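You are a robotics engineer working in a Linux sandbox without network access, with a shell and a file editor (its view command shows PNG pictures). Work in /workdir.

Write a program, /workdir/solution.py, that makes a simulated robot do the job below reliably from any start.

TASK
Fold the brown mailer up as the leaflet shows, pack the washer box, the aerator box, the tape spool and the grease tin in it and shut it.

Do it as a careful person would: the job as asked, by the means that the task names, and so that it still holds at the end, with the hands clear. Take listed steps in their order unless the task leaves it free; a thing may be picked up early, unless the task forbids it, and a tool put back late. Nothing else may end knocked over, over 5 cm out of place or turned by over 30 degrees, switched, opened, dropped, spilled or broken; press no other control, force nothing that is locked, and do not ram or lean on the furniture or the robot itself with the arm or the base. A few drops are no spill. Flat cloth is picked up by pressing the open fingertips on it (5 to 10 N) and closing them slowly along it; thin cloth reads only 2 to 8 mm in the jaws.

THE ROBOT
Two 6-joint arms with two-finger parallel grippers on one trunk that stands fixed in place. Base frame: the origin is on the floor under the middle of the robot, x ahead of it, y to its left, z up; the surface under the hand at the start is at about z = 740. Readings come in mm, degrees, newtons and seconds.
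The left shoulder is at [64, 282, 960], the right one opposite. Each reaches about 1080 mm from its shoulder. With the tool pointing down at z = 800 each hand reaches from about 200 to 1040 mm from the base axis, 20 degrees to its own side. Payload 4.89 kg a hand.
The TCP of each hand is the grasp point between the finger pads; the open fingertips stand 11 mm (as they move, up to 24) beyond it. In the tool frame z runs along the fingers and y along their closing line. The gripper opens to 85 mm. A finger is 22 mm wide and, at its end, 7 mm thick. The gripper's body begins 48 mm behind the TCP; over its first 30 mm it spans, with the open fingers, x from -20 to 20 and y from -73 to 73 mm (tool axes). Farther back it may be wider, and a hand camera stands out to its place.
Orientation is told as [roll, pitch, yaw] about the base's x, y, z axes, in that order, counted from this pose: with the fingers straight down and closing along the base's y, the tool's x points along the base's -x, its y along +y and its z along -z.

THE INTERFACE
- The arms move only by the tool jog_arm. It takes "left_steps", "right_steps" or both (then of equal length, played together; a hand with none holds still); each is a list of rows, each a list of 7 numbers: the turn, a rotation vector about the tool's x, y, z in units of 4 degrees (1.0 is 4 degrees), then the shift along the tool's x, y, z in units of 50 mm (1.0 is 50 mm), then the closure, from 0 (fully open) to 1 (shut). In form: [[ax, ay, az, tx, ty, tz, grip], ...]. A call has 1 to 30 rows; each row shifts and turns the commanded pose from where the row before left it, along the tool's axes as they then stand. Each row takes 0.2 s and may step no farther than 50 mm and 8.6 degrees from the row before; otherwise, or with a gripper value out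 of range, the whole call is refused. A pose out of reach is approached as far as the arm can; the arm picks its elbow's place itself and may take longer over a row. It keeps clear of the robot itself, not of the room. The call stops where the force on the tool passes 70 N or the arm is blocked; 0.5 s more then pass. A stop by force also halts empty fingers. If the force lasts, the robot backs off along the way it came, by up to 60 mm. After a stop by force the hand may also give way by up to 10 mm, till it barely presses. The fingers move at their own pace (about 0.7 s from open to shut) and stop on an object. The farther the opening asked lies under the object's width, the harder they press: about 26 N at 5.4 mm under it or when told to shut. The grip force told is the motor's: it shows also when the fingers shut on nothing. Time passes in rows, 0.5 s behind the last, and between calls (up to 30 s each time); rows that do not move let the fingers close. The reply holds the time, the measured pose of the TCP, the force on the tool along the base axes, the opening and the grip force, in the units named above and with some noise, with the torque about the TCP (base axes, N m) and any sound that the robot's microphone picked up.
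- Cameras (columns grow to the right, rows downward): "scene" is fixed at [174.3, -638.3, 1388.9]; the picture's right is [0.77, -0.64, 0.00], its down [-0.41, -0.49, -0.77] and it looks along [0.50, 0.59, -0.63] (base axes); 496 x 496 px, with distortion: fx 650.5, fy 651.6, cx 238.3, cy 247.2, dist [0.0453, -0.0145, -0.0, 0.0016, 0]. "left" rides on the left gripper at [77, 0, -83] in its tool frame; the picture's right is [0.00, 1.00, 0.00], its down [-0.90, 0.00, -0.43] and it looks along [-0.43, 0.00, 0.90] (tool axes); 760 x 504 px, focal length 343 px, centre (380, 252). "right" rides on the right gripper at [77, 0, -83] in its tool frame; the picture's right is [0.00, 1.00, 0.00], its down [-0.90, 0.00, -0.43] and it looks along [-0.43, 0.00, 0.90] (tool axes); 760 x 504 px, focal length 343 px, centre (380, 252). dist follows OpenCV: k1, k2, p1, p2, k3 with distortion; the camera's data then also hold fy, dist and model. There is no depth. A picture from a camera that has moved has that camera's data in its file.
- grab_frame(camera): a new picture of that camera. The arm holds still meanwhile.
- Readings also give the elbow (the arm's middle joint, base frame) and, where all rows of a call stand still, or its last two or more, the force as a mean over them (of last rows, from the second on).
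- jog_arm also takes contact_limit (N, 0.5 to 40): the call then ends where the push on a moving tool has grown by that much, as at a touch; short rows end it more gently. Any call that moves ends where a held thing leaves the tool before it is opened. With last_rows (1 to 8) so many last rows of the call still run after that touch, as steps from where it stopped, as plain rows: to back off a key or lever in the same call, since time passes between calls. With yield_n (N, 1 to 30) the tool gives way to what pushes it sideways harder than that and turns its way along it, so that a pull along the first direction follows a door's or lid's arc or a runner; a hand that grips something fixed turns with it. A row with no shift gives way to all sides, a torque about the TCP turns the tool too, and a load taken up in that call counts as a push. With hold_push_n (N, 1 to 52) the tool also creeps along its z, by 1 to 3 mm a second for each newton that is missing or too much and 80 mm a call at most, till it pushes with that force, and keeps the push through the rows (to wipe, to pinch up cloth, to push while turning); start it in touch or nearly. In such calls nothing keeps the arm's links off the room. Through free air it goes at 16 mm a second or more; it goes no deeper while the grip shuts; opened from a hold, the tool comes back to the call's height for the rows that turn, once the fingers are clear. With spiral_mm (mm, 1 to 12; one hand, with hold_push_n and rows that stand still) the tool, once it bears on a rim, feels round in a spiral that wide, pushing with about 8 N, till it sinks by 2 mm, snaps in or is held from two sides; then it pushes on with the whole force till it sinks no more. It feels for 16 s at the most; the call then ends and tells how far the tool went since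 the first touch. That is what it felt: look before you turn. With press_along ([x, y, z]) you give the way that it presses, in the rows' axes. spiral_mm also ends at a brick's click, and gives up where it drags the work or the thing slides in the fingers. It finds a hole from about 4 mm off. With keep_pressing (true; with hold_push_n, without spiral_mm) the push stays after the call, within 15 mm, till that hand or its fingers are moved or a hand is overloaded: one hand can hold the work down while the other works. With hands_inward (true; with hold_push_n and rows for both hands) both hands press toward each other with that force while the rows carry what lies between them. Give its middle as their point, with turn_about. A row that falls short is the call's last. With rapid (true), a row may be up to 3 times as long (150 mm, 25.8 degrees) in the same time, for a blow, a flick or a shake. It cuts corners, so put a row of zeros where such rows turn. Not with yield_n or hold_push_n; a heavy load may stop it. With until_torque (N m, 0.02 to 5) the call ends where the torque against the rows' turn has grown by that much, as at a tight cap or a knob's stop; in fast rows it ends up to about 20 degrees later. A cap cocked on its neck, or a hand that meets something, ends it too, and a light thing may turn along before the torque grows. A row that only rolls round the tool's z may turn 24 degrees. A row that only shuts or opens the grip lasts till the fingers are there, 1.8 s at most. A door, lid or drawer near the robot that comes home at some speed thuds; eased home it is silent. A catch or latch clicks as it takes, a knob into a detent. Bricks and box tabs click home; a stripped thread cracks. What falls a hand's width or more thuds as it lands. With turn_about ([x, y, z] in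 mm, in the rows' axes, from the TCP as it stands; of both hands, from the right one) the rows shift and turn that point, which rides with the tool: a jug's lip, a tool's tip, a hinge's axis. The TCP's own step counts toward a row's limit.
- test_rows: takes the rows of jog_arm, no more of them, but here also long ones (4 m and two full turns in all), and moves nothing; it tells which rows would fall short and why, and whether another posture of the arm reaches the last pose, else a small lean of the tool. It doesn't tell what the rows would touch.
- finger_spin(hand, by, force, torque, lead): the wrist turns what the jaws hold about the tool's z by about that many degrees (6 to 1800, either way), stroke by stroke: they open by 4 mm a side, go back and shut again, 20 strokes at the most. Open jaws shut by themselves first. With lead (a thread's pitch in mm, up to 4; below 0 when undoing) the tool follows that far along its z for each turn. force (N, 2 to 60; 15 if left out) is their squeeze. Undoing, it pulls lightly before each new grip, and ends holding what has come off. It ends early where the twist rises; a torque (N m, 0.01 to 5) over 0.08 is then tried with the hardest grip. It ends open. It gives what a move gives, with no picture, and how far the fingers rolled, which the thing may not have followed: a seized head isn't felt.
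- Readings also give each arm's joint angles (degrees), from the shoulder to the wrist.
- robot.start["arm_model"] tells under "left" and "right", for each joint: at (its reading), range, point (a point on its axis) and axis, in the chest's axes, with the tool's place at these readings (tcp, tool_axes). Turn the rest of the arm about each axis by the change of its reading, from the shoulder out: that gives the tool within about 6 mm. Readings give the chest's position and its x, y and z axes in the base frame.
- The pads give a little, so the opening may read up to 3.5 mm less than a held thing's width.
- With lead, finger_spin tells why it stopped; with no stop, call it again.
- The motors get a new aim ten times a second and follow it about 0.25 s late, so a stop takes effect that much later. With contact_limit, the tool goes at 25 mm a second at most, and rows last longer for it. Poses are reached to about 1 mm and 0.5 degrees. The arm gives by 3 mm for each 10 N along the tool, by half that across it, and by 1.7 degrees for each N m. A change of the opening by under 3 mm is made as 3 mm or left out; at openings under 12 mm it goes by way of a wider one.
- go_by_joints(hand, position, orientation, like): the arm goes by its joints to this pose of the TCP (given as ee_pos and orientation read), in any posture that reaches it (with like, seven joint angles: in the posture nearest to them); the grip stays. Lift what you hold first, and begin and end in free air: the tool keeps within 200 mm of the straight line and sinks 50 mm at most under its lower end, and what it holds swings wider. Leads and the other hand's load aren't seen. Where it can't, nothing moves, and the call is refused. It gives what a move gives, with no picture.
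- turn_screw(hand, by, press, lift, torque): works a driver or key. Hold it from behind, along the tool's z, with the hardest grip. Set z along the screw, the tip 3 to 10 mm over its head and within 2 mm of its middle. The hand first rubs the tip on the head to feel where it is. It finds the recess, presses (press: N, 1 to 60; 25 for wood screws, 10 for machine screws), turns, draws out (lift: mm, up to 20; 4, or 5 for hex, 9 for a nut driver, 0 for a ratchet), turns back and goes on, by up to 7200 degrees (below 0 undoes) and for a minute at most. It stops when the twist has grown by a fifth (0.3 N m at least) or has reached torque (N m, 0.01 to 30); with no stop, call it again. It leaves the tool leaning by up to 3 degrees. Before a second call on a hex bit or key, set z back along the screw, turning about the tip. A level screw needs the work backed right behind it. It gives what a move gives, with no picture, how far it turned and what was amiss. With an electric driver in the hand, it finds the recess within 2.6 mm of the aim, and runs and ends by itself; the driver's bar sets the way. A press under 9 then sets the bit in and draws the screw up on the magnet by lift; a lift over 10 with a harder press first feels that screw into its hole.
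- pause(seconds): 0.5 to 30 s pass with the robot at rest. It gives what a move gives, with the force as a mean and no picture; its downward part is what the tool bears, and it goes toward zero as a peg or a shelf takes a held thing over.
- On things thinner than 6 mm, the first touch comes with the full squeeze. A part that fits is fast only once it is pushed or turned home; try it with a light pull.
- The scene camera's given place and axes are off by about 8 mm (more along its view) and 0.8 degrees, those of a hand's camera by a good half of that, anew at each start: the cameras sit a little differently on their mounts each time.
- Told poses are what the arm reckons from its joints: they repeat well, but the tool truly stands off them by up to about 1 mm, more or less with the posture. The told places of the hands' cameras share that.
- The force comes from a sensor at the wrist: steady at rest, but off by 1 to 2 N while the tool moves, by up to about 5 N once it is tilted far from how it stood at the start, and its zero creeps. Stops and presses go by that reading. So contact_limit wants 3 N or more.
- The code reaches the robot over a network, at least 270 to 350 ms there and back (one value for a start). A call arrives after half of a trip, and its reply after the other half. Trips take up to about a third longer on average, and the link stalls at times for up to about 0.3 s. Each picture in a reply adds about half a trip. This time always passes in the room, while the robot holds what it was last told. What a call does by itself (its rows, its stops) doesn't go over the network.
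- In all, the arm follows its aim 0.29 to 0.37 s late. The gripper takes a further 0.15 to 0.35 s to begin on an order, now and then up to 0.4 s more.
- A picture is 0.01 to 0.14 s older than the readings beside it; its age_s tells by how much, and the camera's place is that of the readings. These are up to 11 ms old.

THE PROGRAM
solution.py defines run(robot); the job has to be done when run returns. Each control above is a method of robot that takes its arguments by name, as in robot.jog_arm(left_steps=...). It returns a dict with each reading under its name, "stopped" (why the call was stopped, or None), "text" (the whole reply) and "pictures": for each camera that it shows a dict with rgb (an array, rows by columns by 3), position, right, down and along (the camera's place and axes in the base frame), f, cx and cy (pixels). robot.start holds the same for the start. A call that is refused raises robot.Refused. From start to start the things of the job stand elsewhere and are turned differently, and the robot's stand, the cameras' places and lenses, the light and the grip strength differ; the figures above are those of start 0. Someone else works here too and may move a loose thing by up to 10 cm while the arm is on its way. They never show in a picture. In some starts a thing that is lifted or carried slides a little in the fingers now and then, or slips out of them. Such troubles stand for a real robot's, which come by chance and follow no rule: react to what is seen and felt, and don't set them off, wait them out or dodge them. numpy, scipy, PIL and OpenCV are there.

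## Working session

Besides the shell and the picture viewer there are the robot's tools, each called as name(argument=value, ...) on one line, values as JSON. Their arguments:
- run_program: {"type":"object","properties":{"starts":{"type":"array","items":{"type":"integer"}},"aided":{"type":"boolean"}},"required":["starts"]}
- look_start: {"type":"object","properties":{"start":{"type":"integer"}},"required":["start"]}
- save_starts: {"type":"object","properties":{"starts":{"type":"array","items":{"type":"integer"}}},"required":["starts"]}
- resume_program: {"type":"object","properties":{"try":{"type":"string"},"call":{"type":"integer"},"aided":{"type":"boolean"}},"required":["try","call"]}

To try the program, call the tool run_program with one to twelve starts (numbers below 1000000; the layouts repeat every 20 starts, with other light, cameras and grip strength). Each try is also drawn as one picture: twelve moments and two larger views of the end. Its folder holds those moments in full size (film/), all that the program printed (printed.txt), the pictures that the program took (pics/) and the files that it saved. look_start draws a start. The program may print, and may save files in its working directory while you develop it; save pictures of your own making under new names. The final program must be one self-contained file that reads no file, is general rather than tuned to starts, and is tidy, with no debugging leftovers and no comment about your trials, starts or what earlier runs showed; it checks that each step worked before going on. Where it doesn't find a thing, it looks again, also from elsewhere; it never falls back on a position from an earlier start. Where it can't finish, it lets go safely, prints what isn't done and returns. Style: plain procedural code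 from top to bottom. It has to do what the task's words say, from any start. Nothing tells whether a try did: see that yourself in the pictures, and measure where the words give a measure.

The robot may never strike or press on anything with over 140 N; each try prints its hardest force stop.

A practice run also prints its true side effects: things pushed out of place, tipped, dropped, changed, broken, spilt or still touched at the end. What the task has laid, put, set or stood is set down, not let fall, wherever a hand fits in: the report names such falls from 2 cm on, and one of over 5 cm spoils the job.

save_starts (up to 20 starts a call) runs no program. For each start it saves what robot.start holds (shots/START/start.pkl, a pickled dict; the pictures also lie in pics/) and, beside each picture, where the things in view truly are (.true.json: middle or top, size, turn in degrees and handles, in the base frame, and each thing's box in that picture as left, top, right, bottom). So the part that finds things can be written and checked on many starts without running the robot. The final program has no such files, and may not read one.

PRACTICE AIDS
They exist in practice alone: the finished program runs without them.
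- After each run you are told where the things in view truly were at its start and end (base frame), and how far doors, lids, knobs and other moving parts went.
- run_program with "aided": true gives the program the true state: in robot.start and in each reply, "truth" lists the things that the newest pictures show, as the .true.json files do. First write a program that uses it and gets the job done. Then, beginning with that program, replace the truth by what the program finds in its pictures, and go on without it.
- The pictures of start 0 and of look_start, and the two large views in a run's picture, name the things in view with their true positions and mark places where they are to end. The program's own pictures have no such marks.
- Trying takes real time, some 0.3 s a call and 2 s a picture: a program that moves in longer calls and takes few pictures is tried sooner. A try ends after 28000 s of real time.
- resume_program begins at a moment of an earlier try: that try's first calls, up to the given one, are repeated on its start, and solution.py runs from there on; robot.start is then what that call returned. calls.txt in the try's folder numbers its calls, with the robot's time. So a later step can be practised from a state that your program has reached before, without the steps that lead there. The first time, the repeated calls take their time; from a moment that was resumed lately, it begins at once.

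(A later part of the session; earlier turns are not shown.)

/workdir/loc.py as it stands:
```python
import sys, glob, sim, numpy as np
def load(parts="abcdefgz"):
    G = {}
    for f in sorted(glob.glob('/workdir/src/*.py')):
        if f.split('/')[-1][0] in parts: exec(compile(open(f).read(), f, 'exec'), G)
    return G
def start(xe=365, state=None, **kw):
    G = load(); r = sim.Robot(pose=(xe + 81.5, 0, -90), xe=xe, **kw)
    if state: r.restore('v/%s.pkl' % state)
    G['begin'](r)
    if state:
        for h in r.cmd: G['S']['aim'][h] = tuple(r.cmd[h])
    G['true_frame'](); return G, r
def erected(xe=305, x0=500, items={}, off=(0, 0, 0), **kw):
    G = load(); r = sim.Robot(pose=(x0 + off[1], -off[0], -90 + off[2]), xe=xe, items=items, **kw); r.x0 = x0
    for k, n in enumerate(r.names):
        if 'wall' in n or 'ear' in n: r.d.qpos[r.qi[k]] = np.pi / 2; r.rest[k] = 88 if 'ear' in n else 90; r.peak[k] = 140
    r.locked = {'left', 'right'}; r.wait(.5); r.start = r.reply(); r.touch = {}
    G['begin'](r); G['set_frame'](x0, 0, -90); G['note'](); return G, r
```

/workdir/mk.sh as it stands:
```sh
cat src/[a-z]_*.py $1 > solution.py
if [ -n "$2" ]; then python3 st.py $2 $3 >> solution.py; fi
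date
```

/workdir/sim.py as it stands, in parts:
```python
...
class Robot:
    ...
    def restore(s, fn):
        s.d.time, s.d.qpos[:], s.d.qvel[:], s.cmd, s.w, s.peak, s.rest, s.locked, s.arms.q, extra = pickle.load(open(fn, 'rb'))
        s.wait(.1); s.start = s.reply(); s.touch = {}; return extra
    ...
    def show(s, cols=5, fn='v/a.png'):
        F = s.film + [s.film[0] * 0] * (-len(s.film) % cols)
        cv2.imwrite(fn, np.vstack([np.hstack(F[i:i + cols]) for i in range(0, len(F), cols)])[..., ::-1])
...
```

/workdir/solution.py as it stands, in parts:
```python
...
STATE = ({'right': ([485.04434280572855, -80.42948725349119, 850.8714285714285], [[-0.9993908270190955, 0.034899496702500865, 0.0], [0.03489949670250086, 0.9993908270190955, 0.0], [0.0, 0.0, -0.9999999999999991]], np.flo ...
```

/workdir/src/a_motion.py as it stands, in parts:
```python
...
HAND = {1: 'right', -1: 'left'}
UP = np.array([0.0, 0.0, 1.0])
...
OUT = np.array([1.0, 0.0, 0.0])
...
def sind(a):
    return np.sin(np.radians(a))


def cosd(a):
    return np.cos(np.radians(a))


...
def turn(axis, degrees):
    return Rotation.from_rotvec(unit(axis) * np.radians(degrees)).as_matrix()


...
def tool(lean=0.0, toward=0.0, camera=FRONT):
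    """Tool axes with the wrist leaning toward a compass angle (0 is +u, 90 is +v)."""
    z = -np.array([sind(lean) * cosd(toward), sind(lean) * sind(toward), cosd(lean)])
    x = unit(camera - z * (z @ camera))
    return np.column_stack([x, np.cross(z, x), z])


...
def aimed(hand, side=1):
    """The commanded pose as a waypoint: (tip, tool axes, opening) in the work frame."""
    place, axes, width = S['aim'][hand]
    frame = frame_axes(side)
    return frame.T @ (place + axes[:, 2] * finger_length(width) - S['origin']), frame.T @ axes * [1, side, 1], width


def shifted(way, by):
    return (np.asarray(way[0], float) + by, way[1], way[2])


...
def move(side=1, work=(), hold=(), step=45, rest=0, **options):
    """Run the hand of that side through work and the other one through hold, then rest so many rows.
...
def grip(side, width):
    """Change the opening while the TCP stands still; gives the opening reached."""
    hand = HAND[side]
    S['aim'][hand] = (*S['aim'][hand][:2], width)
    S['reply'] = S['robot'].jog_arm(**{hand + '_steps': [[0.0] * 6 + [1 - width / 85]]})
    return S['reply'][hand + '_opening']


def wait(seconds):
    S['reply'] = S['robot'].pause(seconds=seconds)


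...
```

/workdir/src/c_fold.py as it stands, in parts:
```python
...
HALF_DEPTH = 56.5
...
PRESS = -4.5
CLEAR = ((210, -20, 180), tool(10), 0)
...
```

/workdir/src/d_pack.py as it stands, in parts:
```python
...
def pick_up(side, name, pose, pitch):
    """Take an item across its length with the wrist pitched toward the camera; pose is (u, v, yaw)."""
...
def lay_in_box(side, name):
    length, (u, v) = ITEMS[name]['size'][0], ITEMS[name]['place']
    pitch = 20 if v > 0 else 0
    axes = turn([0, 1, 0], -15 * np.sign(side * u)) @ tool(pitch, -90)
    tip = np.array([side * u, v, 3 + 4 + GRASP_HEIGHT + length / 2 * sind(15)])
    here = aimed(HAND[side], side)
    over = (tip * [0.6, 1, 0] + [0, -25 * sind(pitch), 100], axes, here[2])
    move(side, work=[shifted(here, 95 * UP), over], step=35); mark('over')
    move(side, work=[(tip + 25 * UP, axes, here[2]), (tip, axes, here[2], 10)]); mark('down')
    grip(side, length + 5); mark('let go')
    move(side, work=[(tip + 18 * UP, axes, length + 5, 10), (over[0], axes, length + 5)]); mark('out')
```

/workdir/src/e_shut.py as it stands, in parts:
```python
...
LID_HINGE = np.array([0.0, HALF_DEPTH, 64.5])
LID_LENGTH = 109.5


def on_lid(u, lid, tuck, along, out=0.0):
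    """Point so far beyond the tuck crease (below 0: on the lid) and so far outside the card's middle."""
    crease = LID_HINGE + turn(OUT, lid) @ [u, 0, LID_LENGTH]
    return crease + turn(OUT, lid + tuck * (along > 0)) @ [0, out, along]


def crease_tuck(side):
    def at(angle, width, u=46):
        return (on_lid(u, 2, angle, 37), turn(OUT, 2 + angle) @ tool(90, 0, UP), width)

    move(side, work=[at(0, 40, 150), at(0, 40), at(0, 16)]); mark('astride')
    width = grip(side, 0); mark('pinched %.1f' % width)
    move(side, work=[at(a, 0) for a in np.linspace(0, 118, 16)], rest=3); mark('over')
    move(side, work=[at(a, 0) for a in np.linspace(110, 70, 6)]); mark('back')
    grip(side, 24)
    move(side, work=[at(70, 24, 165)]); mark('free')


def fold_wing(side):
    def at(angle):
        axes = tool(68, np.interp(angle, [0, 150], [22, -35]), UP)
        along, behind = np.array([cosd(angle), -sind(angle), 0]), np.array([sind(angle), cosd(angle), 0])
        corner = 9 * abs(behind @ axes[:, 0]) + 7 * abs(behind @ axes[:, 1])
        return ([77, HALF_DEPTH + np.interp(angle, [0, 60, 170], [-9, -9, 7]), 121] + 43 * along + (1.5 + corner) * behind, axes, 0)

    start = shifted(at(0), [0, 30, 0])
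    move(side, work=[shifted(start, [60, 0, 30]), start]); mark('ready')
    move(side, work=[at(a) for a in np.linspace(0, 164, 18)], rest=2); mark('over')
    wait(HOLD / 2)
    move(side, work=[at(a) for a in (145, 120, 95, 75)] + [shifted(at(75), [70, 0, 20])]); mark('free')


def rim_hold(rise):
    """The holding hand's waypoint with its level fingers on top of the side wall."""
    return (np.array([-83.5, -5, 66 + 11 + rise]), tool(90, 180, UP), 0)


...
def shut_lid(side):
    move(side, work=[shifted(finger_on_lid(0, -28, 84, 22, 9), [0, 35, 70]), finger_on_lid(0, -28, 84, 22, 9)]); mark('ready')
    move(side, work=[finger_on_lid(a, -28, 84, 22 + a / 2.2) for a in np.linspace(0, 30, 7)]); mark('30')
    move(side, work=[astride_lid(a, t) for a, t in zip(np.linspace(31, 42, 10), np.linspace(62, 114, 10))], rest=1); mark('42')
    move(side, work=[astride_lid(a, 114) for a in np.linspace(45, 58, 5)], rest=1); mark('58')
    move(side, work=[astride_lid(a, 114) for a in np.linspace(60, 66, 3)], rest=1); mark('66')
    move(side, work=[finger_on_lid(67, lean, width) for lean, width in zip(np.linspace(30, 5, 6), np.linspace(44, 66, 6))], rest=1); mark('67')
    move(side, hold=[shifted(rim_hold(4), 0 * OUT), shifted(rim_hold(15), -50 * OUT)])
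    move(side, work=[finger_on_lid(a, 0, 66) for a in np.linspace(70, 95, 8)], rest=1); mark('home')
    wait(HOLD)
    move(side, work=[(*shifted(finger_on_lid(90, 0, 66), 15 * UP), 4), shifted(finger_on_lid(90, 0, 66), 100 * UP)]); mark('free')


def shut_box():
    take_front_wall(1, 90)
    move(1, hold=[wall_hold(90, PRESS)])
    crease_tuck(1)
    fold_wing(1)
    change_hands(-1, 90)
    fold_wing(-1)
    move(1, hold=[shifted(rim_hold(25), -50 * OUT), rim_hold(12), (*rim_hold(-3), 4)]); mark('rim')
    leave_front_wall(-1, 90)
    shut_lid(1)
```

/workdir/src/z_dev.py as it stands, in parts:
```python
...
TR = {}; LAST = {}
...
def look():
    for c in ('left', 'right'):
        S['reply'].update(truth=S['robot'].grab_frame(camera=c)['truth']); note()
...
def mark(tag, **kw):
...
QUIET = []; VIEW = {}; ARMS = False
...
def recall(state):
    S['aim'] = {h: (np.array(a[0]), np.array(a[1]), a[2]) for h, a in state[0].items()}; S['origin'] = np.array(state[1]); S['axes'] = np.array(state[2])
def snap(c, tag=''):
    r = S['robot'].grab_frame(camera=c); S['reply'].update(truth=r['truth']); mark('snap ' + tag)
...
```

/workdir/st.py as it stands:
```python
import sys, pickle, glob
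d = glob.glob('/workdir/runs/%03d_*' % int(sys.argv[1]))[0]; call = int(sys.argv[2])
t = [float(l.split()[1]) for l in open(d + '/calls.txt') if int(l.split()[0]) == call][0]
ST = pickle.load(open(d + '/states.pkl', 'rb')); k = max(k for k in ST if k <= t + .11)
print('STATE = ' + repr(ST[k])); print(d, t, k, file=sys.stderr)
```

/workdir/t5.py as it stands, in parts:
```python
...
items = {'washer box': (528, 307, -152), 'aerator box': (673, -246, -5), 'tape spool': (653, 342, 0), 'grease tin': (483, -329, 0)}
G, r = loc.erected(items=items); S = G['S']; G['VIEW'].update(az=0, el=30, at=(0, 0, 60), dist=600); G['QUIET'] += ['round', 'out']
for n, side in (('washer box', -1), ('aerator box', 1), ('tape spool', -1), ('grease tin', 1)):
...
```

View /workdir/v/a.png

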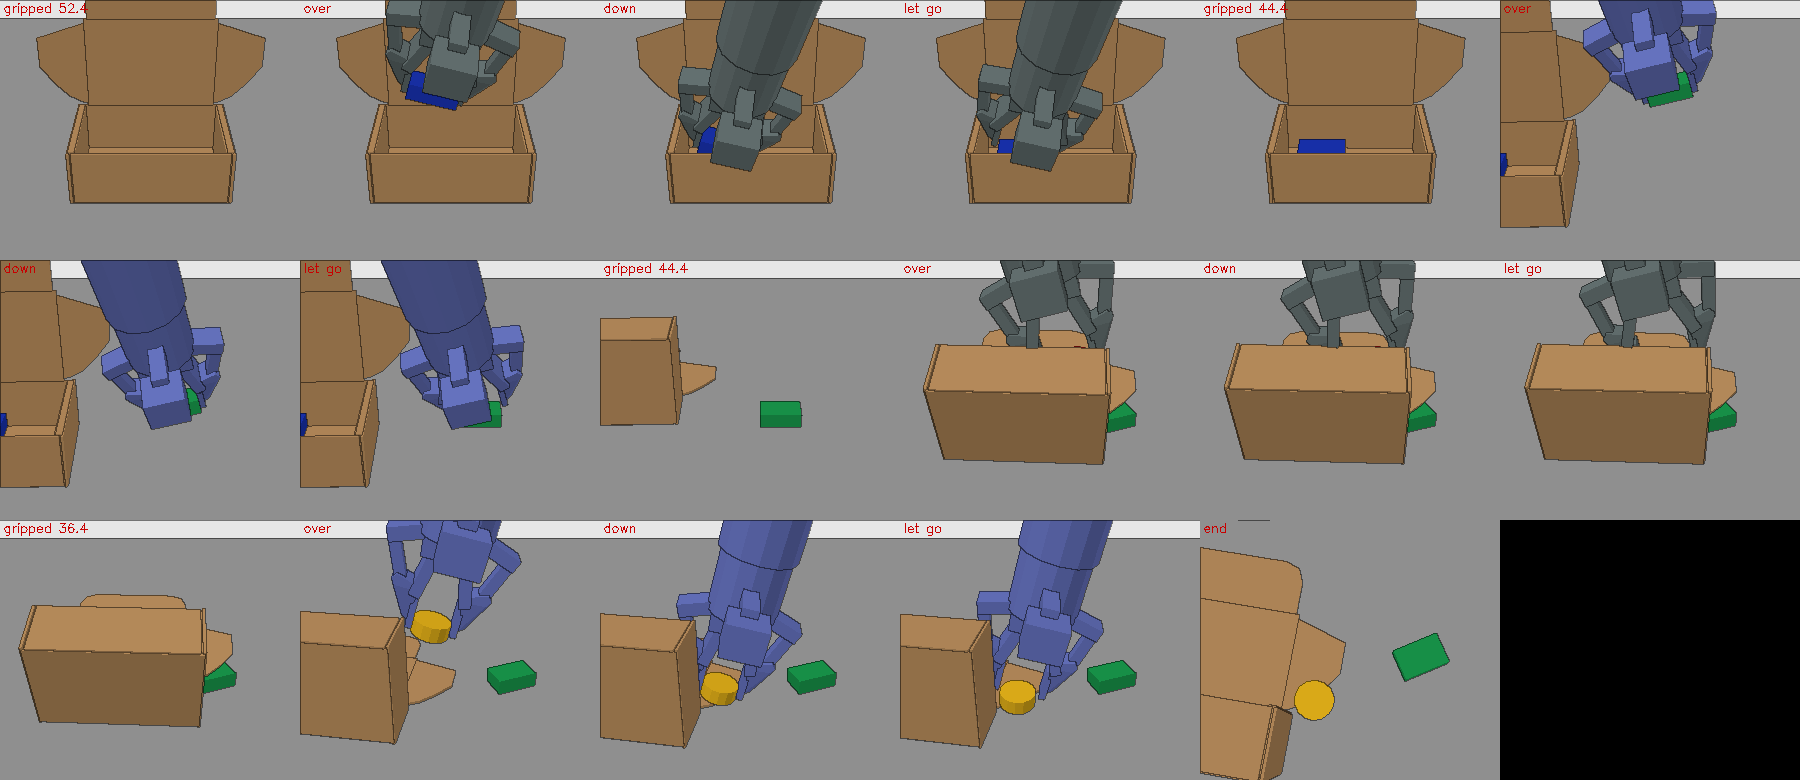

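```bash
cd /workdir; python3 - <<'EOF'
p='src/d_pack.py'; s=open(p).read()
s=s.replace("move(side, work=[shifted(here, 95 * UP), over], step=35)","gate = ((230, -15, 100), axes, here[2])\n    move(side, work=[shifted(here, 35 * UP), shifted(gate, [40, 0, -40]), gate, over], step=35)")
s=s.replace("(over[0], axes, length + 5)])","(over[0], axes, length + 5), (gate[0], axes, length + 5)])")
s=s.replace("3 + 4 + GRASP","3 + 5 + GRASP")
open(p,'w').write(s)
EOF
sed -i "s/'round', 'out'\]/'round', 'gripped']/" t5.py; time python3 t5.py
cat > t6.py <<'EOF'
import loc, sys, numpy as np
items = {'washer box': (528, 307, -152), 'aerator box': (673, -246, -5), 'tape spool': (653, 342, 0), 'grease tin': (483, -329, 0)}
G, r = loc.erected(items=items); r.restore('v/packed.pkl'); G['begin'](r); G['set_frame'](500, 0, -90)
for h in r.cmd: G['S']['aim'][h] = tuple(r.cmd[h])
S = G['S']; G['VIEW'].update(az=-50, el=20, at=(0, 0, 110), dist=700); G['QUIET'] += ['left', 'pinched', 'astride']
G['shut_box'](); r.show(6, 'v/b.png')
EOF
python3 t6.py
```

```text
  7.1 gripped 52.4 BW=90 FW=90 LBE=90 LFE=90 LIW=90 LOW=90 LWT=90 RBE=90 RFE=90 RIW=90 ROW=90 RWT=90 | 0 -0 y0.0 t0  // L:pad-1-WB 6, L:pad1-WB 6 // 
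 11.6 over     lF[-0 -0 -2]e0  | 0 -0 y0.0 t0  // L:pad-1-WB 8, L:pad1-WB 8 // 
 13.5 down     lF[-0 0 -2]e0  | 0 -0 y0.0 t0  // L:pad-1-WB 6, L:pad1-WB 6 // 
 15.4 let go    | 0 -0 y0.0 t0  // L:follower1-LIW 0, L:pad-1-WB 4, L:pad1-WB 4 // 
 18.1 out       | 0 -0 y0.0 t0  //  // 
[('wash', -36, 27, 12, -90), ('aera', 246, 173, 9, -5), ('tape', -342, 153, 8, 0), ('grea', 329, -17, 8, 0)]
 27.1 gripped 44.4  | 0 -0 y0.0 t0  // R:pad-1-AB 6, R:pad1-AB 6 // 
 32.2 over     rF[0 -0 -2]e0  | 0 -0 y0.0 t0  // R:pad-1-AB 7, R:pad1-AB 7 // 
 34.1 down     rF[0 0 -2]e0  | 0 -0 y0.0 t0  // R:pad-1-AB 6, R:pad1-AB 6 // 
 36.0 let go    | 0 -0 y0.0 t0  // R:pad-1-AB 4, R:pad1-AB 4 // 
 38.7 out       | 0 -0 y0.0 t0  //  // 
[('wash', -36, 27, 12, -90), ('aera', 37, 30, 12, -90), ('tape', -342, 153, 8, 0), ('grea', 329, -17, 8, 0)]
 46.7 gripped 44.4  | 0 -0 y0.0 t0  // L:pad-1-TS 8, L:pad1-TS 8 // 
 51.0 over     lF[-0 0 -2]e0  | 0 -0 y0.0 t0  // L:pad-1-TS 8, L:pad1-TS 9 // 
 52.9 down     lF[-0 -0 -2]e0  | 0 -0 y0.0 t0  // L:pad-1-TS 8, L:pad1-TS 9 // 
 54.8 let go    | 0 -0 y0.0 t0  // L:pad-1-TS 4, L:pad1-TS 4 // 
 57.7 out       | 0 -0 y0.0 t0  //  // 
[('wash', -36, 27, 12, -90), ('aera', 37, 30, 12, -90), ('tape', 37, -17, 11, 0), ('grea', 329, -17, 8, 0)]
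 64.9 gripped 36.4  | 0 -0 y0.0 t0  // R:pad-1-GT 10, R:pad1-GT 9 // 
 68.4 over     rF[0 0 -2]e0  | 0 -0 y-0.0 t0  // R:pad-1-GT 10, R:pad1-GT 10 // 
 70.3 down     rF[0 -0 -2]e0  | 0 -0 y-0.0 t0  // R:pad-1-GT 9, R:pad1-GT 9 // 
 72.2 let go    | 0 -0 y-0.0 t0  // R:pad-1-GT 4, R:pad1-GT 5 // 
 75.1 out       | 0 -0 y-0.0 t0  //  // 
[('wash', -36, 27, 12, -90), ('aera', 37, 30, 12, -90), ('tape', 37, -17, 11, 0), ('grea', -38, -21, 11, 0)]
 89.8 pinched -1.0 lF[0 -0 11]e4 rF[-0 0 -3]e1 BW=90 FW=90 LBE=90 LFE=90 LIW=90 LOW=90 LWT=90 L=2 RBE=90 RFE=90 RIW=90 ROW=90 RWT=90 | 0 0 y-0.1 t0  // L:pad-1-FW 6, L:pad1-FW 7, R:pad-1-TF 9, R:pad1-TF 12 //  r:J5 3..80
 94.5 over     lF[0 -0 11]e4 BW=88 L=6 RLW=-7 TF=116 | 0 0 y-0.0 t0  // L:pad-1-FW 6, L:pad1-FW 7, R:driver-1-RLW 1, R:pad-1-TF 10, R:pad1-TF 13 //  r:J5 3..3
 96.6 back     lF[0 -0 10]e3 BW=90 L=3 RLW=0 TF=69 | 0 0 y0.1 t0  // L:pad-1-FW 7, L:pad1-FW 7, R:driver-1-RLW 1, R:pad-1-TF 12, R:pad1-TF 10 //  r:J5 3..3
100.0 free     lF[0 -0 10]e3 L=0 TF=62 | 0 0 y0.1 t0  // L:pad-1-FW 6, L:pad1-FW 6, R:pad1-TF 0 //  r:J5 3..18
103.1 ready    lF[-0 -0 10]e3  | 0 0 y0.1 t0  // L:pad-1-FW 6, L:pad1-FW 6 //  r:J5 19..39
108.0 over     lF[-1 -1 10]e3 rF[2 -1 -2]e1 BW=88 L=-6 RLW=157 | 0 -0 y-0.2 t0  // L:pad-1-FW 9, L:pad1-FW 9, R:follower-1-RLW 1, R:pad-1-RLW 4, R:pad1-RLW 3 //  r:J6 158
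114.5 free     lF[-0 -0 9]e3 L=0 RLW=91 | -0 0 y-0.1 t0  // L:pad-1-FW 6, L:pad1-FW 6, R:pad-1-RLW 0, R:pad1-RLW 2 //  r:step 34
133.6 ready    rF[-0 -0 10]e3 L=-2 | -0 0 y0.0 t0  // L:pad-1-FW 6, L:pad1-FW 6, R:driver-1-RLW 3, R:pad-1-FW 6, R:pad1-FW 6 // gap 58 r:J6 293
138.5 over     lF[-1 -2 -3]e1 rF[-0 -0 9]e3 LLW=153 L=-9 | -0 0 y0.1 t0  // L:follower1-LLW 1, L:pad-1-LLW 2, L:pad1-LLW 4, R:driver-1-RLW 4, R:pad-1-FW 9, R:pad1-FW 8 //  l:J6 158 r:J6 293
145.0 free     rF[-0 -0 8]e3 LLW=89 L=-2 | -0 0 y0.1 t0  // L:pad-1-LLW 2, L:pad1-LLW 0, R:driver-1-RLW 0, R:pad-1-FW 6, R:pad1-FW 6 //  l:step 34 r:J6 293
147.7 rim      lF[-0 0 8]e3 rF[-0 -0 8]e3  | -0 0 y0.1 t0  // L:pad-1-LWT 2, L:pad1-LWT 2, R:driver-1-RLW 0, R:pad-1-FW 6, R:pad1-FW 6 //  l:J5 8..19 l:step 27 l:low 32 r:J6 293
156.8 ready    lF[-0 0 8]e3 BW=90 L=0 | -0 0 y0.1 t0  // L:pad-1-LWT 2, L:pad1-LWT 2, R:driver-1-RLW 2 //  l:J5 8..8 l:low 32 r:J6 364
159.1 30       lF[-0 0 8]e3 L=30 | -0 0 y0.1 t0  // L:pad-1-LWT 2, L:pad1-LWT 2, R:pad-1-lid 2 //  l:J5 8..8 l:low 32 r:J6 294
162.2 42       lF[-0 0 8]e3 rF[-0 -2 1]e1 L=44 TF=112 | -0 0 y0.1 t0  // L:pad-1-LWT 2, L:pad1-LWT 2, R:pad-1-lid 3, R:pad1-TF 2 //  l:J5 8..8 l:low 32 r:J6 303
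164.3 58       lF[-0 0 8]e3 rF[0 -3 0]e1 BW=88 L=62 TF=108 | 0 0 y0.1 t0  // L:pad-1-LWT 2, L:pad1-LWT 2, R:pad1-TF 2 //  l:J5 8..8 l:low 32 r:J6 306
166.0 66       lF[0 1 8]e3 rF[1 -3 -0]e1 L=70 | 0 0 y0.1 t0  // L:pad-1-LWT 2, L:pad1-LWT 2, R:pad1-TF 3 //  l:J5 8..8 l:low 32 r:J6 307
168.3 67       lF[0 0 8]e3 rF[-0 2 -0]e1 BW=90 FW=88 L=67 TF=102 | 0 0 y0.1 t0  // L:pad-1-LWT 2, L:pad1-LWT 2, R:pad-1-lid 3, R:pad1-TF 3 //  l:J5 8..8 l:low 32 r:J6 307
172.5 home     rF[-0 0 10]e3 L=92 TF=87 | 0 -0 y0.1 t0  // L:pad-1-LWT 2, L:pad1-LWT 1, R:pad-1-lid 6 //  l:J5 8..15 l:low 39 r:J6 304
183.0 free     L=89 TF=90 | 0 -0 y0.1 t0  // R:pad-1-lid 6 //  l:J5 15..15 r:J6 304
real	0m22.158s
user	0m22.246s
sys	0m0.100s
```

View /workdir/v/b.png

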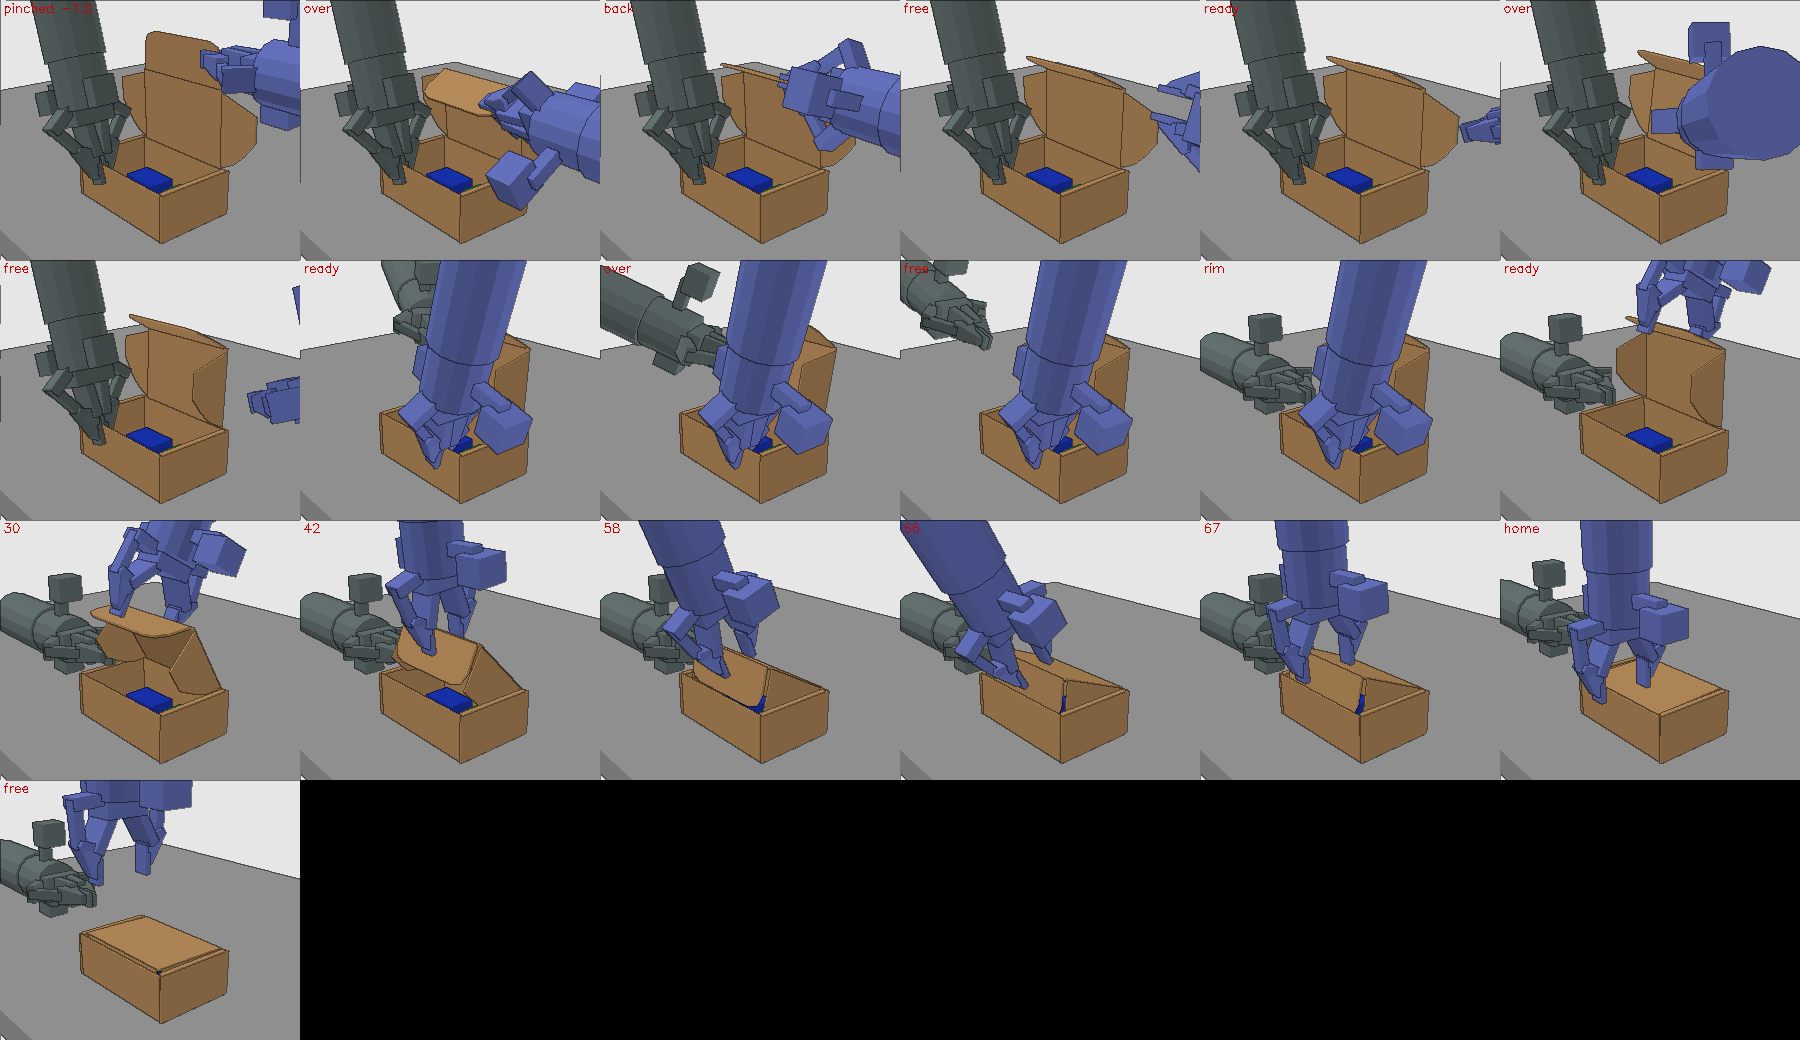

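```bash
cd /workdir; cat arm.py; python3 - <<'EOF'
p='src/e_shut.py'; s=open(p).read()
s=s.replace("turn(OUT, 2 + angle) @ tool(90, 0, UP), width)","turn(OUT, 2 + angle) @ tool(GAM, 0, UP), width)")
s=s.replace("def at(angle, width, u=46):\n        return (on_lid(u, 2, angle, 37),","def at(angle, width, back=0):\n        return (on_lid(46 + back * sind(GAM), 2, angle, 27 + back * cosd(GAM)),")
s=s.replace("at(0, 40, 150)","at(0, 40, 100)").replace("at(70, 24, 165)","at(70, 24, 90)").replace("np.linspace(0, 118, 16)","np.linspace(0, 114, 15)")
s=s.replace("tool(90, 180, UP), 0)","tool(90, RIM, UP), 0)").replace("LID_LENGTH = 109.5","LID_LENGTH = 109.5\nGAM = 66; RIM = 155")
s=s.replace("np.linspace(62, 114, 10)","np.linspace(62, 119, 10)").replace("a, 114)","a, 119)")
a=s.index('def shut_box')
s=s[:a]+'''def front_hold(rise, width, ahead=0):
    return (np.array([-14, -HALF_DEPTH - ahead, 38 + rise]), tool(8, 180, -OUT), width)


def steady_box(side):
    move(side, hold=[shifted(front_hold(70, 30, 30), -90 * OUT), front_hold(60, 30, 20), front_hold(36, 30), front_hold(0, 30), front_hold(0, 16)])
    width = grip(-side, 0)
    move(side, hold=[front_hold(PRESS, 0)]); mark('steady %.1f' % width)


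def unsteady_box(side):
    move(side, hold=[front_hold(0, 0)])
    grip(-side, 20)
    move(side, hold=[front_hold(36, 20), front_hold(60, 20, 25), shifted(front_hold(110, 20, 25), -190 * OUT)]); mark('left')


def shut_box():
    steady_box(1)
    crease_tuck(1)
    fold_wing(1)
    unsteady_box(1)
    steady_box(-1)
    fold_wing(-1)
    move(1, hold=[shifted(rim_hold(25), -50 * OUT), rim_hold(12), (*rim_hold(-3), 4)]); mark('rim')
    unsteady_box(-1)
    shut_lid(1)
'''
open(p,'w').write(s)
EOF
sed -i "s/\['left', 'pinched', 'astride'\]/[]/" t6.py; python3 t6.py
```

```text
import numpy as np, pickle
from scipy.spatial.transform import Rotation as Rot
M = pickle.load(open('/workdir/shots/0/start.pkl', 'rb'))['arm_model']; J = [0, 1, 3, 4, 5, 6]
def rv(a, t):
    K = np.array([[0, -a[2], a[1]], [a[2], 0, -a[0]], [-a[1], a[0], 0]]); return np.eye(3) + np.sin(t) * K + (1 - np.cos(t)) * K @ K
def fk(h, q):
    m = M[h]; R = np.eye(3); t = np.array([0, 0, 960.]); pts = []; ax = []
    for k, j in enumerate(J):
        p = np.array(m['point'][j]); a = np.array(m['axis'][j]); a = a / np.linalg.norm(a)
        pts.append(R @ p + t); ax.append(R @ a); Q = rv(a, np.radians(q[k] - m['at'][j])); t = t + R @ (p - Q @ p); R = R @ Q
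    return R @ m['tcp'] + t, R @ np.array(m['tool_axes']).T, np.array(pts), np.array(ax)
def ik(h, q, p, R):
    q = np.array(q, float)
    for _ in range(12):
        p0, R0, pts, ax = fk(h, q); e = np.r_[p - p0, 300 * Rot.from_matrix(R @ R0.T).as_rotvec()]
        if np.abs(e).max() < .5: break
        Jm = np.vstack([np.cross(ax, p0 - pts).T, 300 * ax.T]); dq = np.linalg.solve(Jm.T @ Jm + 25 * np.eye(6), Jm.T @ e)
        q += np.degrees(dq * min(1, .3 / np.abs(dq).max()))
    return q, np.abs(e).max()
def caps(h, q):
    p, R, P, A = fk(h, q); w = p - R[:, 2] * 242; n = A[1] * np.sign(A[1] @ (P[1] - P[0]))
    e = P[2] + n * ((P[1] - P[2]) @ n)
    return [(P[1], e, 58), (e, P[2], 58), (P[2], P[3], 42), (P[3] - n * 45, P[4], 42), (P[4] + (P[4] - w) * .45, w, 42), (w - R[:, 2] * 45, p - R[:, 2] * 90, 42)]
def gap(a, b):
    t = np.linspace(0, 1, 12)[:, None]
    return min(np.linalg.norm((p + (q - p) * t)[:, None] - (r + (s - r) * t)[None], axis=2).min() - x - y for p, q, x in a for r, s, y in b)
class Track:
    def __init__(s): s.q = {h: np.array(M[h]['at'])[J] for h in M}; s.clear()
    def clear(s): s.own = {h: (1e9, '') for h in M}; s.log = {h: [] for h in M}; s.gap = 1e9; s.low = {h: 1e9 for h in M}; s.near = {h: 1e9 for h in M}; s.err = 0
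    def step(s, cmd):
        C = {}
        for h in M:
            s.q[h], e = ik(h, s.q[h], cmd[h][0], cmd[h][1]); s.err = max(s.err, e); s.log[h].append(s.q[h]); C[h] = caps(h, s.q[h])
            s.low[h] = min(s.low[h], min(min(p[2], q[2]) - r for p, q, r in C[h][2:5]) - 740)
            d = pairs(h, s.q[h]); s.own[h] = min(s.own[h], min((d[k] - v, k) for k, v in THR.items()))
            s.near[h] = min(s.near[h], min(min(p[0], q[0]) - r for p, q, r in C[h][3:]))
        s.gap = min(s.gap, gap(C['left'], C['right']))
    def report(s):
        o = ('gap %.0f' % s.gap if s.gap < 60 else '') + (' err %.0f' % s.err if s.err > 1 else '')
        for h in M:
            L = np.array(s.log[h])
            if len(L) > 1: o += ''.join(' %s:%s' % (h[0], t) for bad, t in ((L[:, 2].max() > 153, 'elbow %.0f' % L[:, 2].max()), (L[:, 3].max() > 255 or L[:, 3].min() < -50, 'J4 %.0f..%.0f' % (L[:, 3].min(), L[:, 3].max())), (L[:, 4].min() < 20 or L[:, 4].max() > 155, 'J5 %.0f..%.0f' % (L[:, 4].min(), L[:, 4].max())), (np.abs(L[:, 5]).max() > 155, 'J6 %.0f' % np.abs(L[:, 5]).max()), (np.abs(np.diff(L, axis=0)).max() > 20, 'step %.0f' % np.abs(np.diff(L, axis=0)).max()), (s.low[h] < 40, 'low %.0f' % s.low[h]), (s.own[h][0] < 25, 'own %.0f %s' % s.own[h])) if bad)
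        s.clear(); return o
def pairs(h, q):
    p, R, P, A = fk(h, q); w = p - R[:, 2] * 242; n = A[1] * np.sign(A[1] @ (P[1] - P[0]))
    e = P[2] + n * ((P[1] - P[2]) @ n); t = np.linspace(0, 1, 14)[:, None]
    seg = lambda a, b: a + (b - a) * t
    mov = {'fore': seg(P[2] + (P[3] - P[2]) * .5, P[3]), 'w1': seg(P[3] - n * 10, P[4]), 'w2': seg(P[4] + (P[4] - w) * .1, w), 'w3': seg(w - R[:, 2] * 10, p - R[:, 2] * 90), 'cam': seg(p + R @ [60, 0, -100], p + R @ [84, 0, -75])}
    fix = {'ped': seg(P[0] - [0, 0, 200], P[0] + [0, 0, 10]), 'sho': seg(P[0], P[1]), 'upper': seg(P[1], e)}
    out = {}
    for a, X in mov.items():
        for b, Y in fix.items():
            if (a, b) != ('fore', 'upper'): out[a + '-' + b] = np.linalg.norm(X[:, None] - Y[None], axis=2).min()
        out[a + '-beam'] = np.hypot(np.maximum(X[:, 0] - 150, 0), np.maximum(X[:, 2] - 798, 0)).min()
    return out
THR = {'w1-ped': 152, 'w2-sho': 149, 'fore-sho': 156, 'cam-upper': 94, 'w1-beam': 74, 'w2-beam': 70, 'w3-beam': 65, 'cam-beam': 30, 'w2-ped': 160}
 83.8 steady -1.0 lF[-0 -0 11]e4 BW=90 FW=90 LBE=90 LFE=90 LIW=90 LOW=90 LWT=90 RBE=90 RFE=90 RIW=90 ROW=90 RWT=90 | 0 0 y-0.0 t0  // L:pad-1-FW 6, L:pad1-FW 6 // 
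 88.1 astride  lF[0 -0 11]e4  | 0 0 y-0.0 t0  // L:pad-1-FW 6, L:pad1-FW 6 // 
 90.0 pinched -1.0 lF[0 -0 11]e4 rF[1 0 -2]e1 L=2 | 0 0 y-0.0 t0  // L:pad-1-FW 6, L:pad1-FW 6, R:pad-1-TF 13, R:pad1-TF 15 // 
 94.5 over     lF[0 0 11]e4 TF=113 | 1 0 y0.0 t0  // L:pad-1-FW 6, L:pad1-FW 6, R:pad-1-TF 13, R:pad1-TF 14 //  r:J4 144..291 r:low -57
 96.6 back     lF[0 0 11]e4 TF=70 | 1 0 y-0.0 t0  // L:pad-1-FW 6, L:pad1-FW 6, R:pad-1-TF 12, R:pad1-TF 13 //  r:J4 248..288 r:low -53
 99.8 free     lF[0 0 11]e4 L=0 TF=60 | 1 0 y-0.0 t0  // L:pad-1-FW 6, L:pad1-FW 6, R:pad1-TF 1 //  r:J5 11..24 r:low 36
102.9 ready    lF[1 0 11]e4  | 1 0 y-0.0 t0  // L:pad-1-FW 6, L:pad1-FW 6 //  r:J5 12..39 r:step 31
107.8 over     lF[0 -0 11]e4 rF[1 -1 -2]e1 BW=88 L=-6 RLW=157 | 1 0 y-0.3 t0  // L:body-TF 0, L:pad-1-FW 8, L:pad1-FW 8, R:follower-1-RLW 1, R:pad-1-RLW 3, R:pad1-RLW 3 //  r:J6 158
114.3 free     lF[1 -0 10]e3 L=0 RLW=91 | 1 0 y-0.2 t0  // L:pad-1-FW 7, L:pad1-FW 7, R:pad-1-RLW 0, R:pad1-RLW 2 //  r:step 34
119.6 left      | 1 0 y-0.2 t0  // L:pad-1-FW 6, L:pad1-FW 6 // 
128.9 steady -1.0 rF[0 -0 11]e4  | 1 0 y-0.1 t0  // R:pad-1-FW 6, R:pad1-FW 6 //  r:elbow 154 r:J6 301
134.2 ready    rF[0 -0 11]e4  | 1 0 y-0.1 t0  // R:pad-1-FW 6, R:pad1-FW 6 //  r:J6 300
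139.1 over     lF[-2 -1 -2]e1 rF[0 -1 11]e4 LLW=156 L=-6 | 1 -0 y0.1 t0  // L:follower1-LLW 1, L:pad-1-LLW 3, L:pad1-LLW 4, R:body-TF 0, R:pad-1-FW 7, R:pad1-FW 7 //  l:J6 158 r:J6 300
145.6 free     rF[-0 -1 10]e3 LLW=91 L=0 | 1 0 y0.0 t0  // L:pad-1-LLW 2, L:pad1-LLW 0, R:pad-1-FW 6, R:pad1-FW 6 //  l:step 34 r:J6 300
148.7 rim      lF[-0 0 8]e3 rF[-0 -0 10]e3  | 1 0 y0.0 t0  // L:pad-1-LWT 2, L:pad1-LWT 2, R:pad-1-FW 6, R:pad1-FW 6 //  l:low 32 r:J6 300
154.0 left     lF[-0 0 8]e3  | 1 0 y0.0 t0  // L:pad-1-LWT 2, L:pad1-LWT 2, R:pad-1-FW 6, R:pad1-FW 6 //  l:low 32 r:J6 301
156.5 ready    lF[-0 0 8]e3  | 1 0 y0.0 t0  // L:pad-1-LWT 2, L:pad1-LWT 2 //  l:low 32 r:J6 292
158.8 30       lF[-0 -0 8]e3 BW=90 L=30 | 1 0 y0.0 t0  // L:pad-1-LWT 2, L:pad1-LWT 2, R:pad-1-lid 2 //  l:low 32 r:J6 294
161.9 42       lF[-0 0 8]e3 rF[-0 -3 1]e1 BW=88 L=46 TF=114 | 1 0 y0.0 t0  // L:pad-1-LWT 3, L:pad1-LWT 2, R:pad-1-lid 3, R:pad1-TF 2 //  l:low 32 r:J6 303
164.0 58       lF[-1 0 8]e3 rF[-1 -3 0]e1 L=62 | 0 0 y0.0 t0  // L:pad-1-LWT 2, L:pad1-LWT 2, R:pad1-TF 2 //  l:low 32 r:J6 306
165.7 66       lF[-0 1 8]e3 rF[0 -4 -0]e1 L=70 | 1 0 y0.1 t0  // L:pad-1-LWT 2, L:pad1-LWT 2, R:pad1-TF 2 //  l:low 32 r:J6 307
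168.0 67       lF[-0 1 8]e3 rF[-0 2 -0]e1 BW=90 FW=88 L=67 TF=102 | 1 0 y0.0 t0  // L:pad-1-LWT 3, L:pad1-LWT 2, R:pad-1-lid 3, R:pad1-TF 2 //  l:low 32 r:J6 307
172.2 home     rF[0 0 10]e3 L=92 TF=87 | 1 -0 y0.0 t0  // L:pad-1-LWT 2, L:pad1-LWT 1, R:pad-1-lid 6 //  l:low 39 r:J6 304
182.7 free     L=89 TF=90 | 1 -0 y0.0 t0  // R:pad-1-lid 6 //  r:J6 304
```

```bash
cd /workdir; python3 - <<'EOF'
p='src/e_shut.py'; s=open(p).read()
s=s.replace("tool(GAM, 0, UP), width)","tool(90, 0, UP), width)")
s=s.replace("on_lid(46 + back * sind(GAM), 2, angle, 27 + back * cosd(GAM))","on_lid(46 + back, 2, angle, 39)")
s=s.replace("tool(90, RIM, UP), 0)","tool(90, 180, UP), 0)").replace("\nGAM = 66; RIM = 155","")
s=s.replace("def fold_wing(side):","def fold_wing(side, askew):").replace("tool(68, np.interp(angle, [0, 150], [22, -35]), UP)","tool(66, np.interp(angle, [0, 150], [22 - askew, -32]), UP)")
s=s.replace("move(side, work=[at(0, 40, 100), at(0, 40)","move(side, work=[(at(0, 40, 120)[0], tool(45, 20), 40), at(0, 40, 100), at(0, 40)")
s=s.replace("[shifted(at(75), [70, 0, 20])]","[shifted(at(75), [70, 0, 20]), (CLEAR[0], tool(30), 0)]")
a=s.index('def shut_box')
s=s[:a]+'''def swivel_box(side, by):
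    """Turn the box about its middle with the holding hand, so that its far side swings away from the robot."""
    tip, axes, width = front_hold(0.5, 0)
    move(side, hold=[(turn(UP, a) @ tip, turn(UP, a) @ axes, width) for a in np.linspace(0, by, 8)])
    S['axes'] = S['axes'] @ turn(UP, side * by)
    move(side, hold=[front_hold(PRESS, 0)]); mark('swivelled')


def shut_box():
    steady_box(1)
    fold_wing(1, 0)
    unsteady_box(1)
    steady_box(-1)
    swivel_box(-1, 24)
    crease_tuck(-1)
    fold_wing(-1, 18)
    move(1, hold=[shifted(rim_hold(45), -70 * OUT), rim_hold(12), (*rim_hold(-3), 4)]); mark('rim')
    unsteady_box(-1)
    shut_lid(1)
'''
open(p,'w').write(s)
EOF
python3 t6.py
```

```text
 83.8 steady -1.0 lF[-0 -0 11]e4 BW=90 FW=90 LBE=90 LFE=90 LIW=90 LOW=90 LWT=90 RBE=90 RFE=90 RIW=90 ROW=90 RWT=90 | 0 0 y-0.0 t0  // L:pad-1-FW 6, L:pad1-FW 6 // 
 87.3 ready    lF[0 -0 11]e4  | 0 0 y-0.0 t0  // L:pad-1-FW 6, L:pad1-FW 6 // 
 92.2 over     lF[-0 -0 11]e4 rF[2 -1 -2]e1 BW=88 L=-6 RLW=157 | 0 0 y-0.1 t0  // L:pad-1-FW 8, L:pad1-FW 8, R:follower-1-RLW 1, R:pad-1-RLW 4, R:pad1-RLW 3 // 
101.1 free     lF[0 -0 10]e3 L=0 RLW=91 | 0 0 y-0.1 t0  // L:pad-1-FW 6, L:pad1-FW 6, R:pad-1-RLW 0, R:pad1-RLW 2 //  r:step 30
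106.4 left      | 0 0 y-0.1 t0  // L:pad-1-FW 6, L:pad1-FW 6 // 
113.7 steady -1.0 rF[0 -0 11]e4  | 0 0 y-0.1 t0  // R:pad-1-FW 6, R:pad1-FW 6 // 
117.3 swivelled rF[-0 -0 11]e4  | -0 0 y0.3 t0  // R:pad-1-FW 7, R:pad1-FW 7 // 
123.2 astride  rF[-1 -0 11]e4 BW=90 | -0 0 y0.2 t0  // R:pad-1-FW 7, R:pad1-FW 7 // 
125.1 pinched -1.0 lF[1 0 -2]e1 rF[-0 -0 11]e4 L=2 | -0 0 y0.2 t0  // L:pad-1-TF 13, L:pad1-TF 15, R:pad-1-FW 7, R:pad1-FW 7 // 
129.6 over     lF[2 -1 1]e1 rF[-0 -0 10]e3 L=5 TF=112 | 0 0 y-0.1 t0  // L:driver1-LLW 1, L:pad-1-TF 13, L:pad1-TF 14, R:pad-1-FW 7, R:pad1-FW 6 // 
131.7 back     lF[2 0 -1]e1 rF[-0 -0 10]e3 L=3 TF=69 | 0 0 y-0.1 t0  // L:driver1-LLW 0, L:pad-1-TF 12, L:pad1-TF 15, R:pad-1-FW 6, R:pad1-FW 6 // 
134.9 free     rF[0 -0 10]e3 L=0 TF=60 | 0 0 y-0.0 t0  // L:pad-1-TF 1, R:pad-1-FW 6, R:pad1-FW 6 // 
138.0 ready    rF[0 -0 10]e3  | 0 0 y-0.0 t0  // R:pad-1-FW 6, R:pad1-FW 6 // 
142.9 over     lF[-2 -1 -2]e1 rF[1 -0 10]e3 BW=88 LLW=156 L=-6 | 1 0 y0.0 t0  // L:follower1-LLW 3, L:pad-1-LLW 3, L:pad1-LLW 4, R:pad-1-FW 7, R:pad1-FW 7 // 
151.6 free     rF[0 0 9]e3 LLW=91 L=0 | 1 0 y-0.0 t0  // L:pad-1-LLW 2, L:pad1-LLW 0, R:pad-1-FW 6, R:pad1-FW 6 //  l:step 25
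156.3 rim      lF[-0 0 8]e3 rF[0 0 9]e3  | 1 0 y-0.0 t0  // L:pad-1-LWT 2, L:pad1-LWT 2, R:pad-1-FW 6, R:pad1-FW 6 //  l:low 32
161.6 left     lF[-0 0 8]e3 BW=90 | 1 0 y-0.0 t0  // L:pad-1-LWT 2, L:pad1-LWT 2, R:pad-1-FW 6, R:pad1-FW 6 //  l:low 32
164.1 ready    lF[-0 0 8]e3  | 1 0 y-0.0 t0  // L:pad-1-LWT 2, L:pad1-LWT 2 //  l:low 32
166.4 30       lF[-0 -0 8]e3 L=30 | 1 0 y-0.1 t0  // L:pad-1-LWT 2, L:pad1-LWT 2, R:pad-1-lid 2 //  l:low 32
169.5 42       lF[-0 0 8]e3 rF[-0 -3 1]e1 BW=88 L=47 TF=113 | 0 0 y-0.1 t0  // L:pad-1-LWT 2, L:pad1-LWT 2, R:pad-1-lid 2, R:pad1-TF 2 //  l:low 32
171.6 58       lF[-1 0 8]e3 rF[-1 -3 0]e1 L=62 | 0 0 y-0.0 t0  // L:pad-1-LWT 2, L:pad1-LWT 2, R:pad1-TF 2 //  l:low 32
173.3 66       lF[-1 1 8]e3 rF[-1 -4 -0]e1 L=70 | 0 1 y-0.0 t0  // L:pad-1-LWT 2, L:pad1-LWT 2, R:pad1-TF 2 //  l:low 32
175.6 67       lF[-1 1 8]e3 rF[0 2 -0]e1 BW=90 FW=87 L=67 TF=101 | 0 1 y-0.0 t0  // L:pad-1-LWT 3, L:pad1-LWT 3, R:pad-1-lid 2, R:pad1-TF 2 //  l:low 32
179.8 home     rF[0 0 10]e3 L=92 TF=87 | 0 0 y-0.0 t0  // L:pad-1-LWT 2, L:pad1-LWT 2, R:pad-1-lid 6 //  l:low 39
190.3 free     L=89 TF=90 | 0 0 y-0.0 t0  // R:pad-1-lid 6 // 
```

```bash
cd /workdir; sed -i 's/2, angle, 39)/2, angle, 41)/' src/e_shut.py; cat > r4.py <<'EOF'
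def main():
    recall(STATE); look()
    for n in ('washer box', 'aerator box', 'tape spool', 'grease tin'): TR.pop(n, None)
    items = {'washer box': (528, 307, -152), 'aerator box': (673, -146, -5), 'tape spool': (753, 242, 0), 'grease tin': (483, -329, 0)}
    QUIET.extend(['round', 'out', 'ready', 'left', 'astride'])
    move(1, work=[CLEAR])
    for n, side in (('washer box', -1), ('aerator box', 1), ('tape spool', -1), ('grease tin', 1)):
        x, y, a = items[n]
        u, v, _ = S['axes'].T @ ([x, y, 0] - S['origin'])
        move(side, work=[((260, 0, 150), tool(), 85), ((side * u + (60 if 'aer' in n else 0), v, 120), tool(), 85)]); snap(HAND[side], n)
        pick_up(side, n, (u, v, a + 92 if 'box' in n else 0), 20 if ITEMS[n]['place'][1] > 0 else 0)
        if 'aer' in n: move(side, work=[shifted(aimed('right'), [0, 0, 30]), shifted(aimed('right'), [100, 0, 30])])
        lay_in_box(side, n); move(side, work=[CLEAR])
    move(1, work=[((200, 0, 280), tool(25.5, 90), 85), ((0, 0, 280), tool(25.5, 90), 85)]); snap('right')
    print([(n[:4], np.round(S['axes'].T @ (np.array(TR[n]['centre']) - S['origin'])).tolist(), TR[n]['yaw']) for n in items if n in TR])
    move(1, work=[((200, 0, 280), tool(10), 0), CLEAR])
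    shut_box()
    snap('right'); snap('left')
    move(1, work=[((0, 0, 200), tool(25.5, 90), 85)]); snap('right'); wait(10); mark('end')
EOF
sh mk.sh r4.py 25 124
```

```text
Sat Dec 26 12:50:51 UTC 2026/workdir/runs/025_start14 313.3 312.5
```

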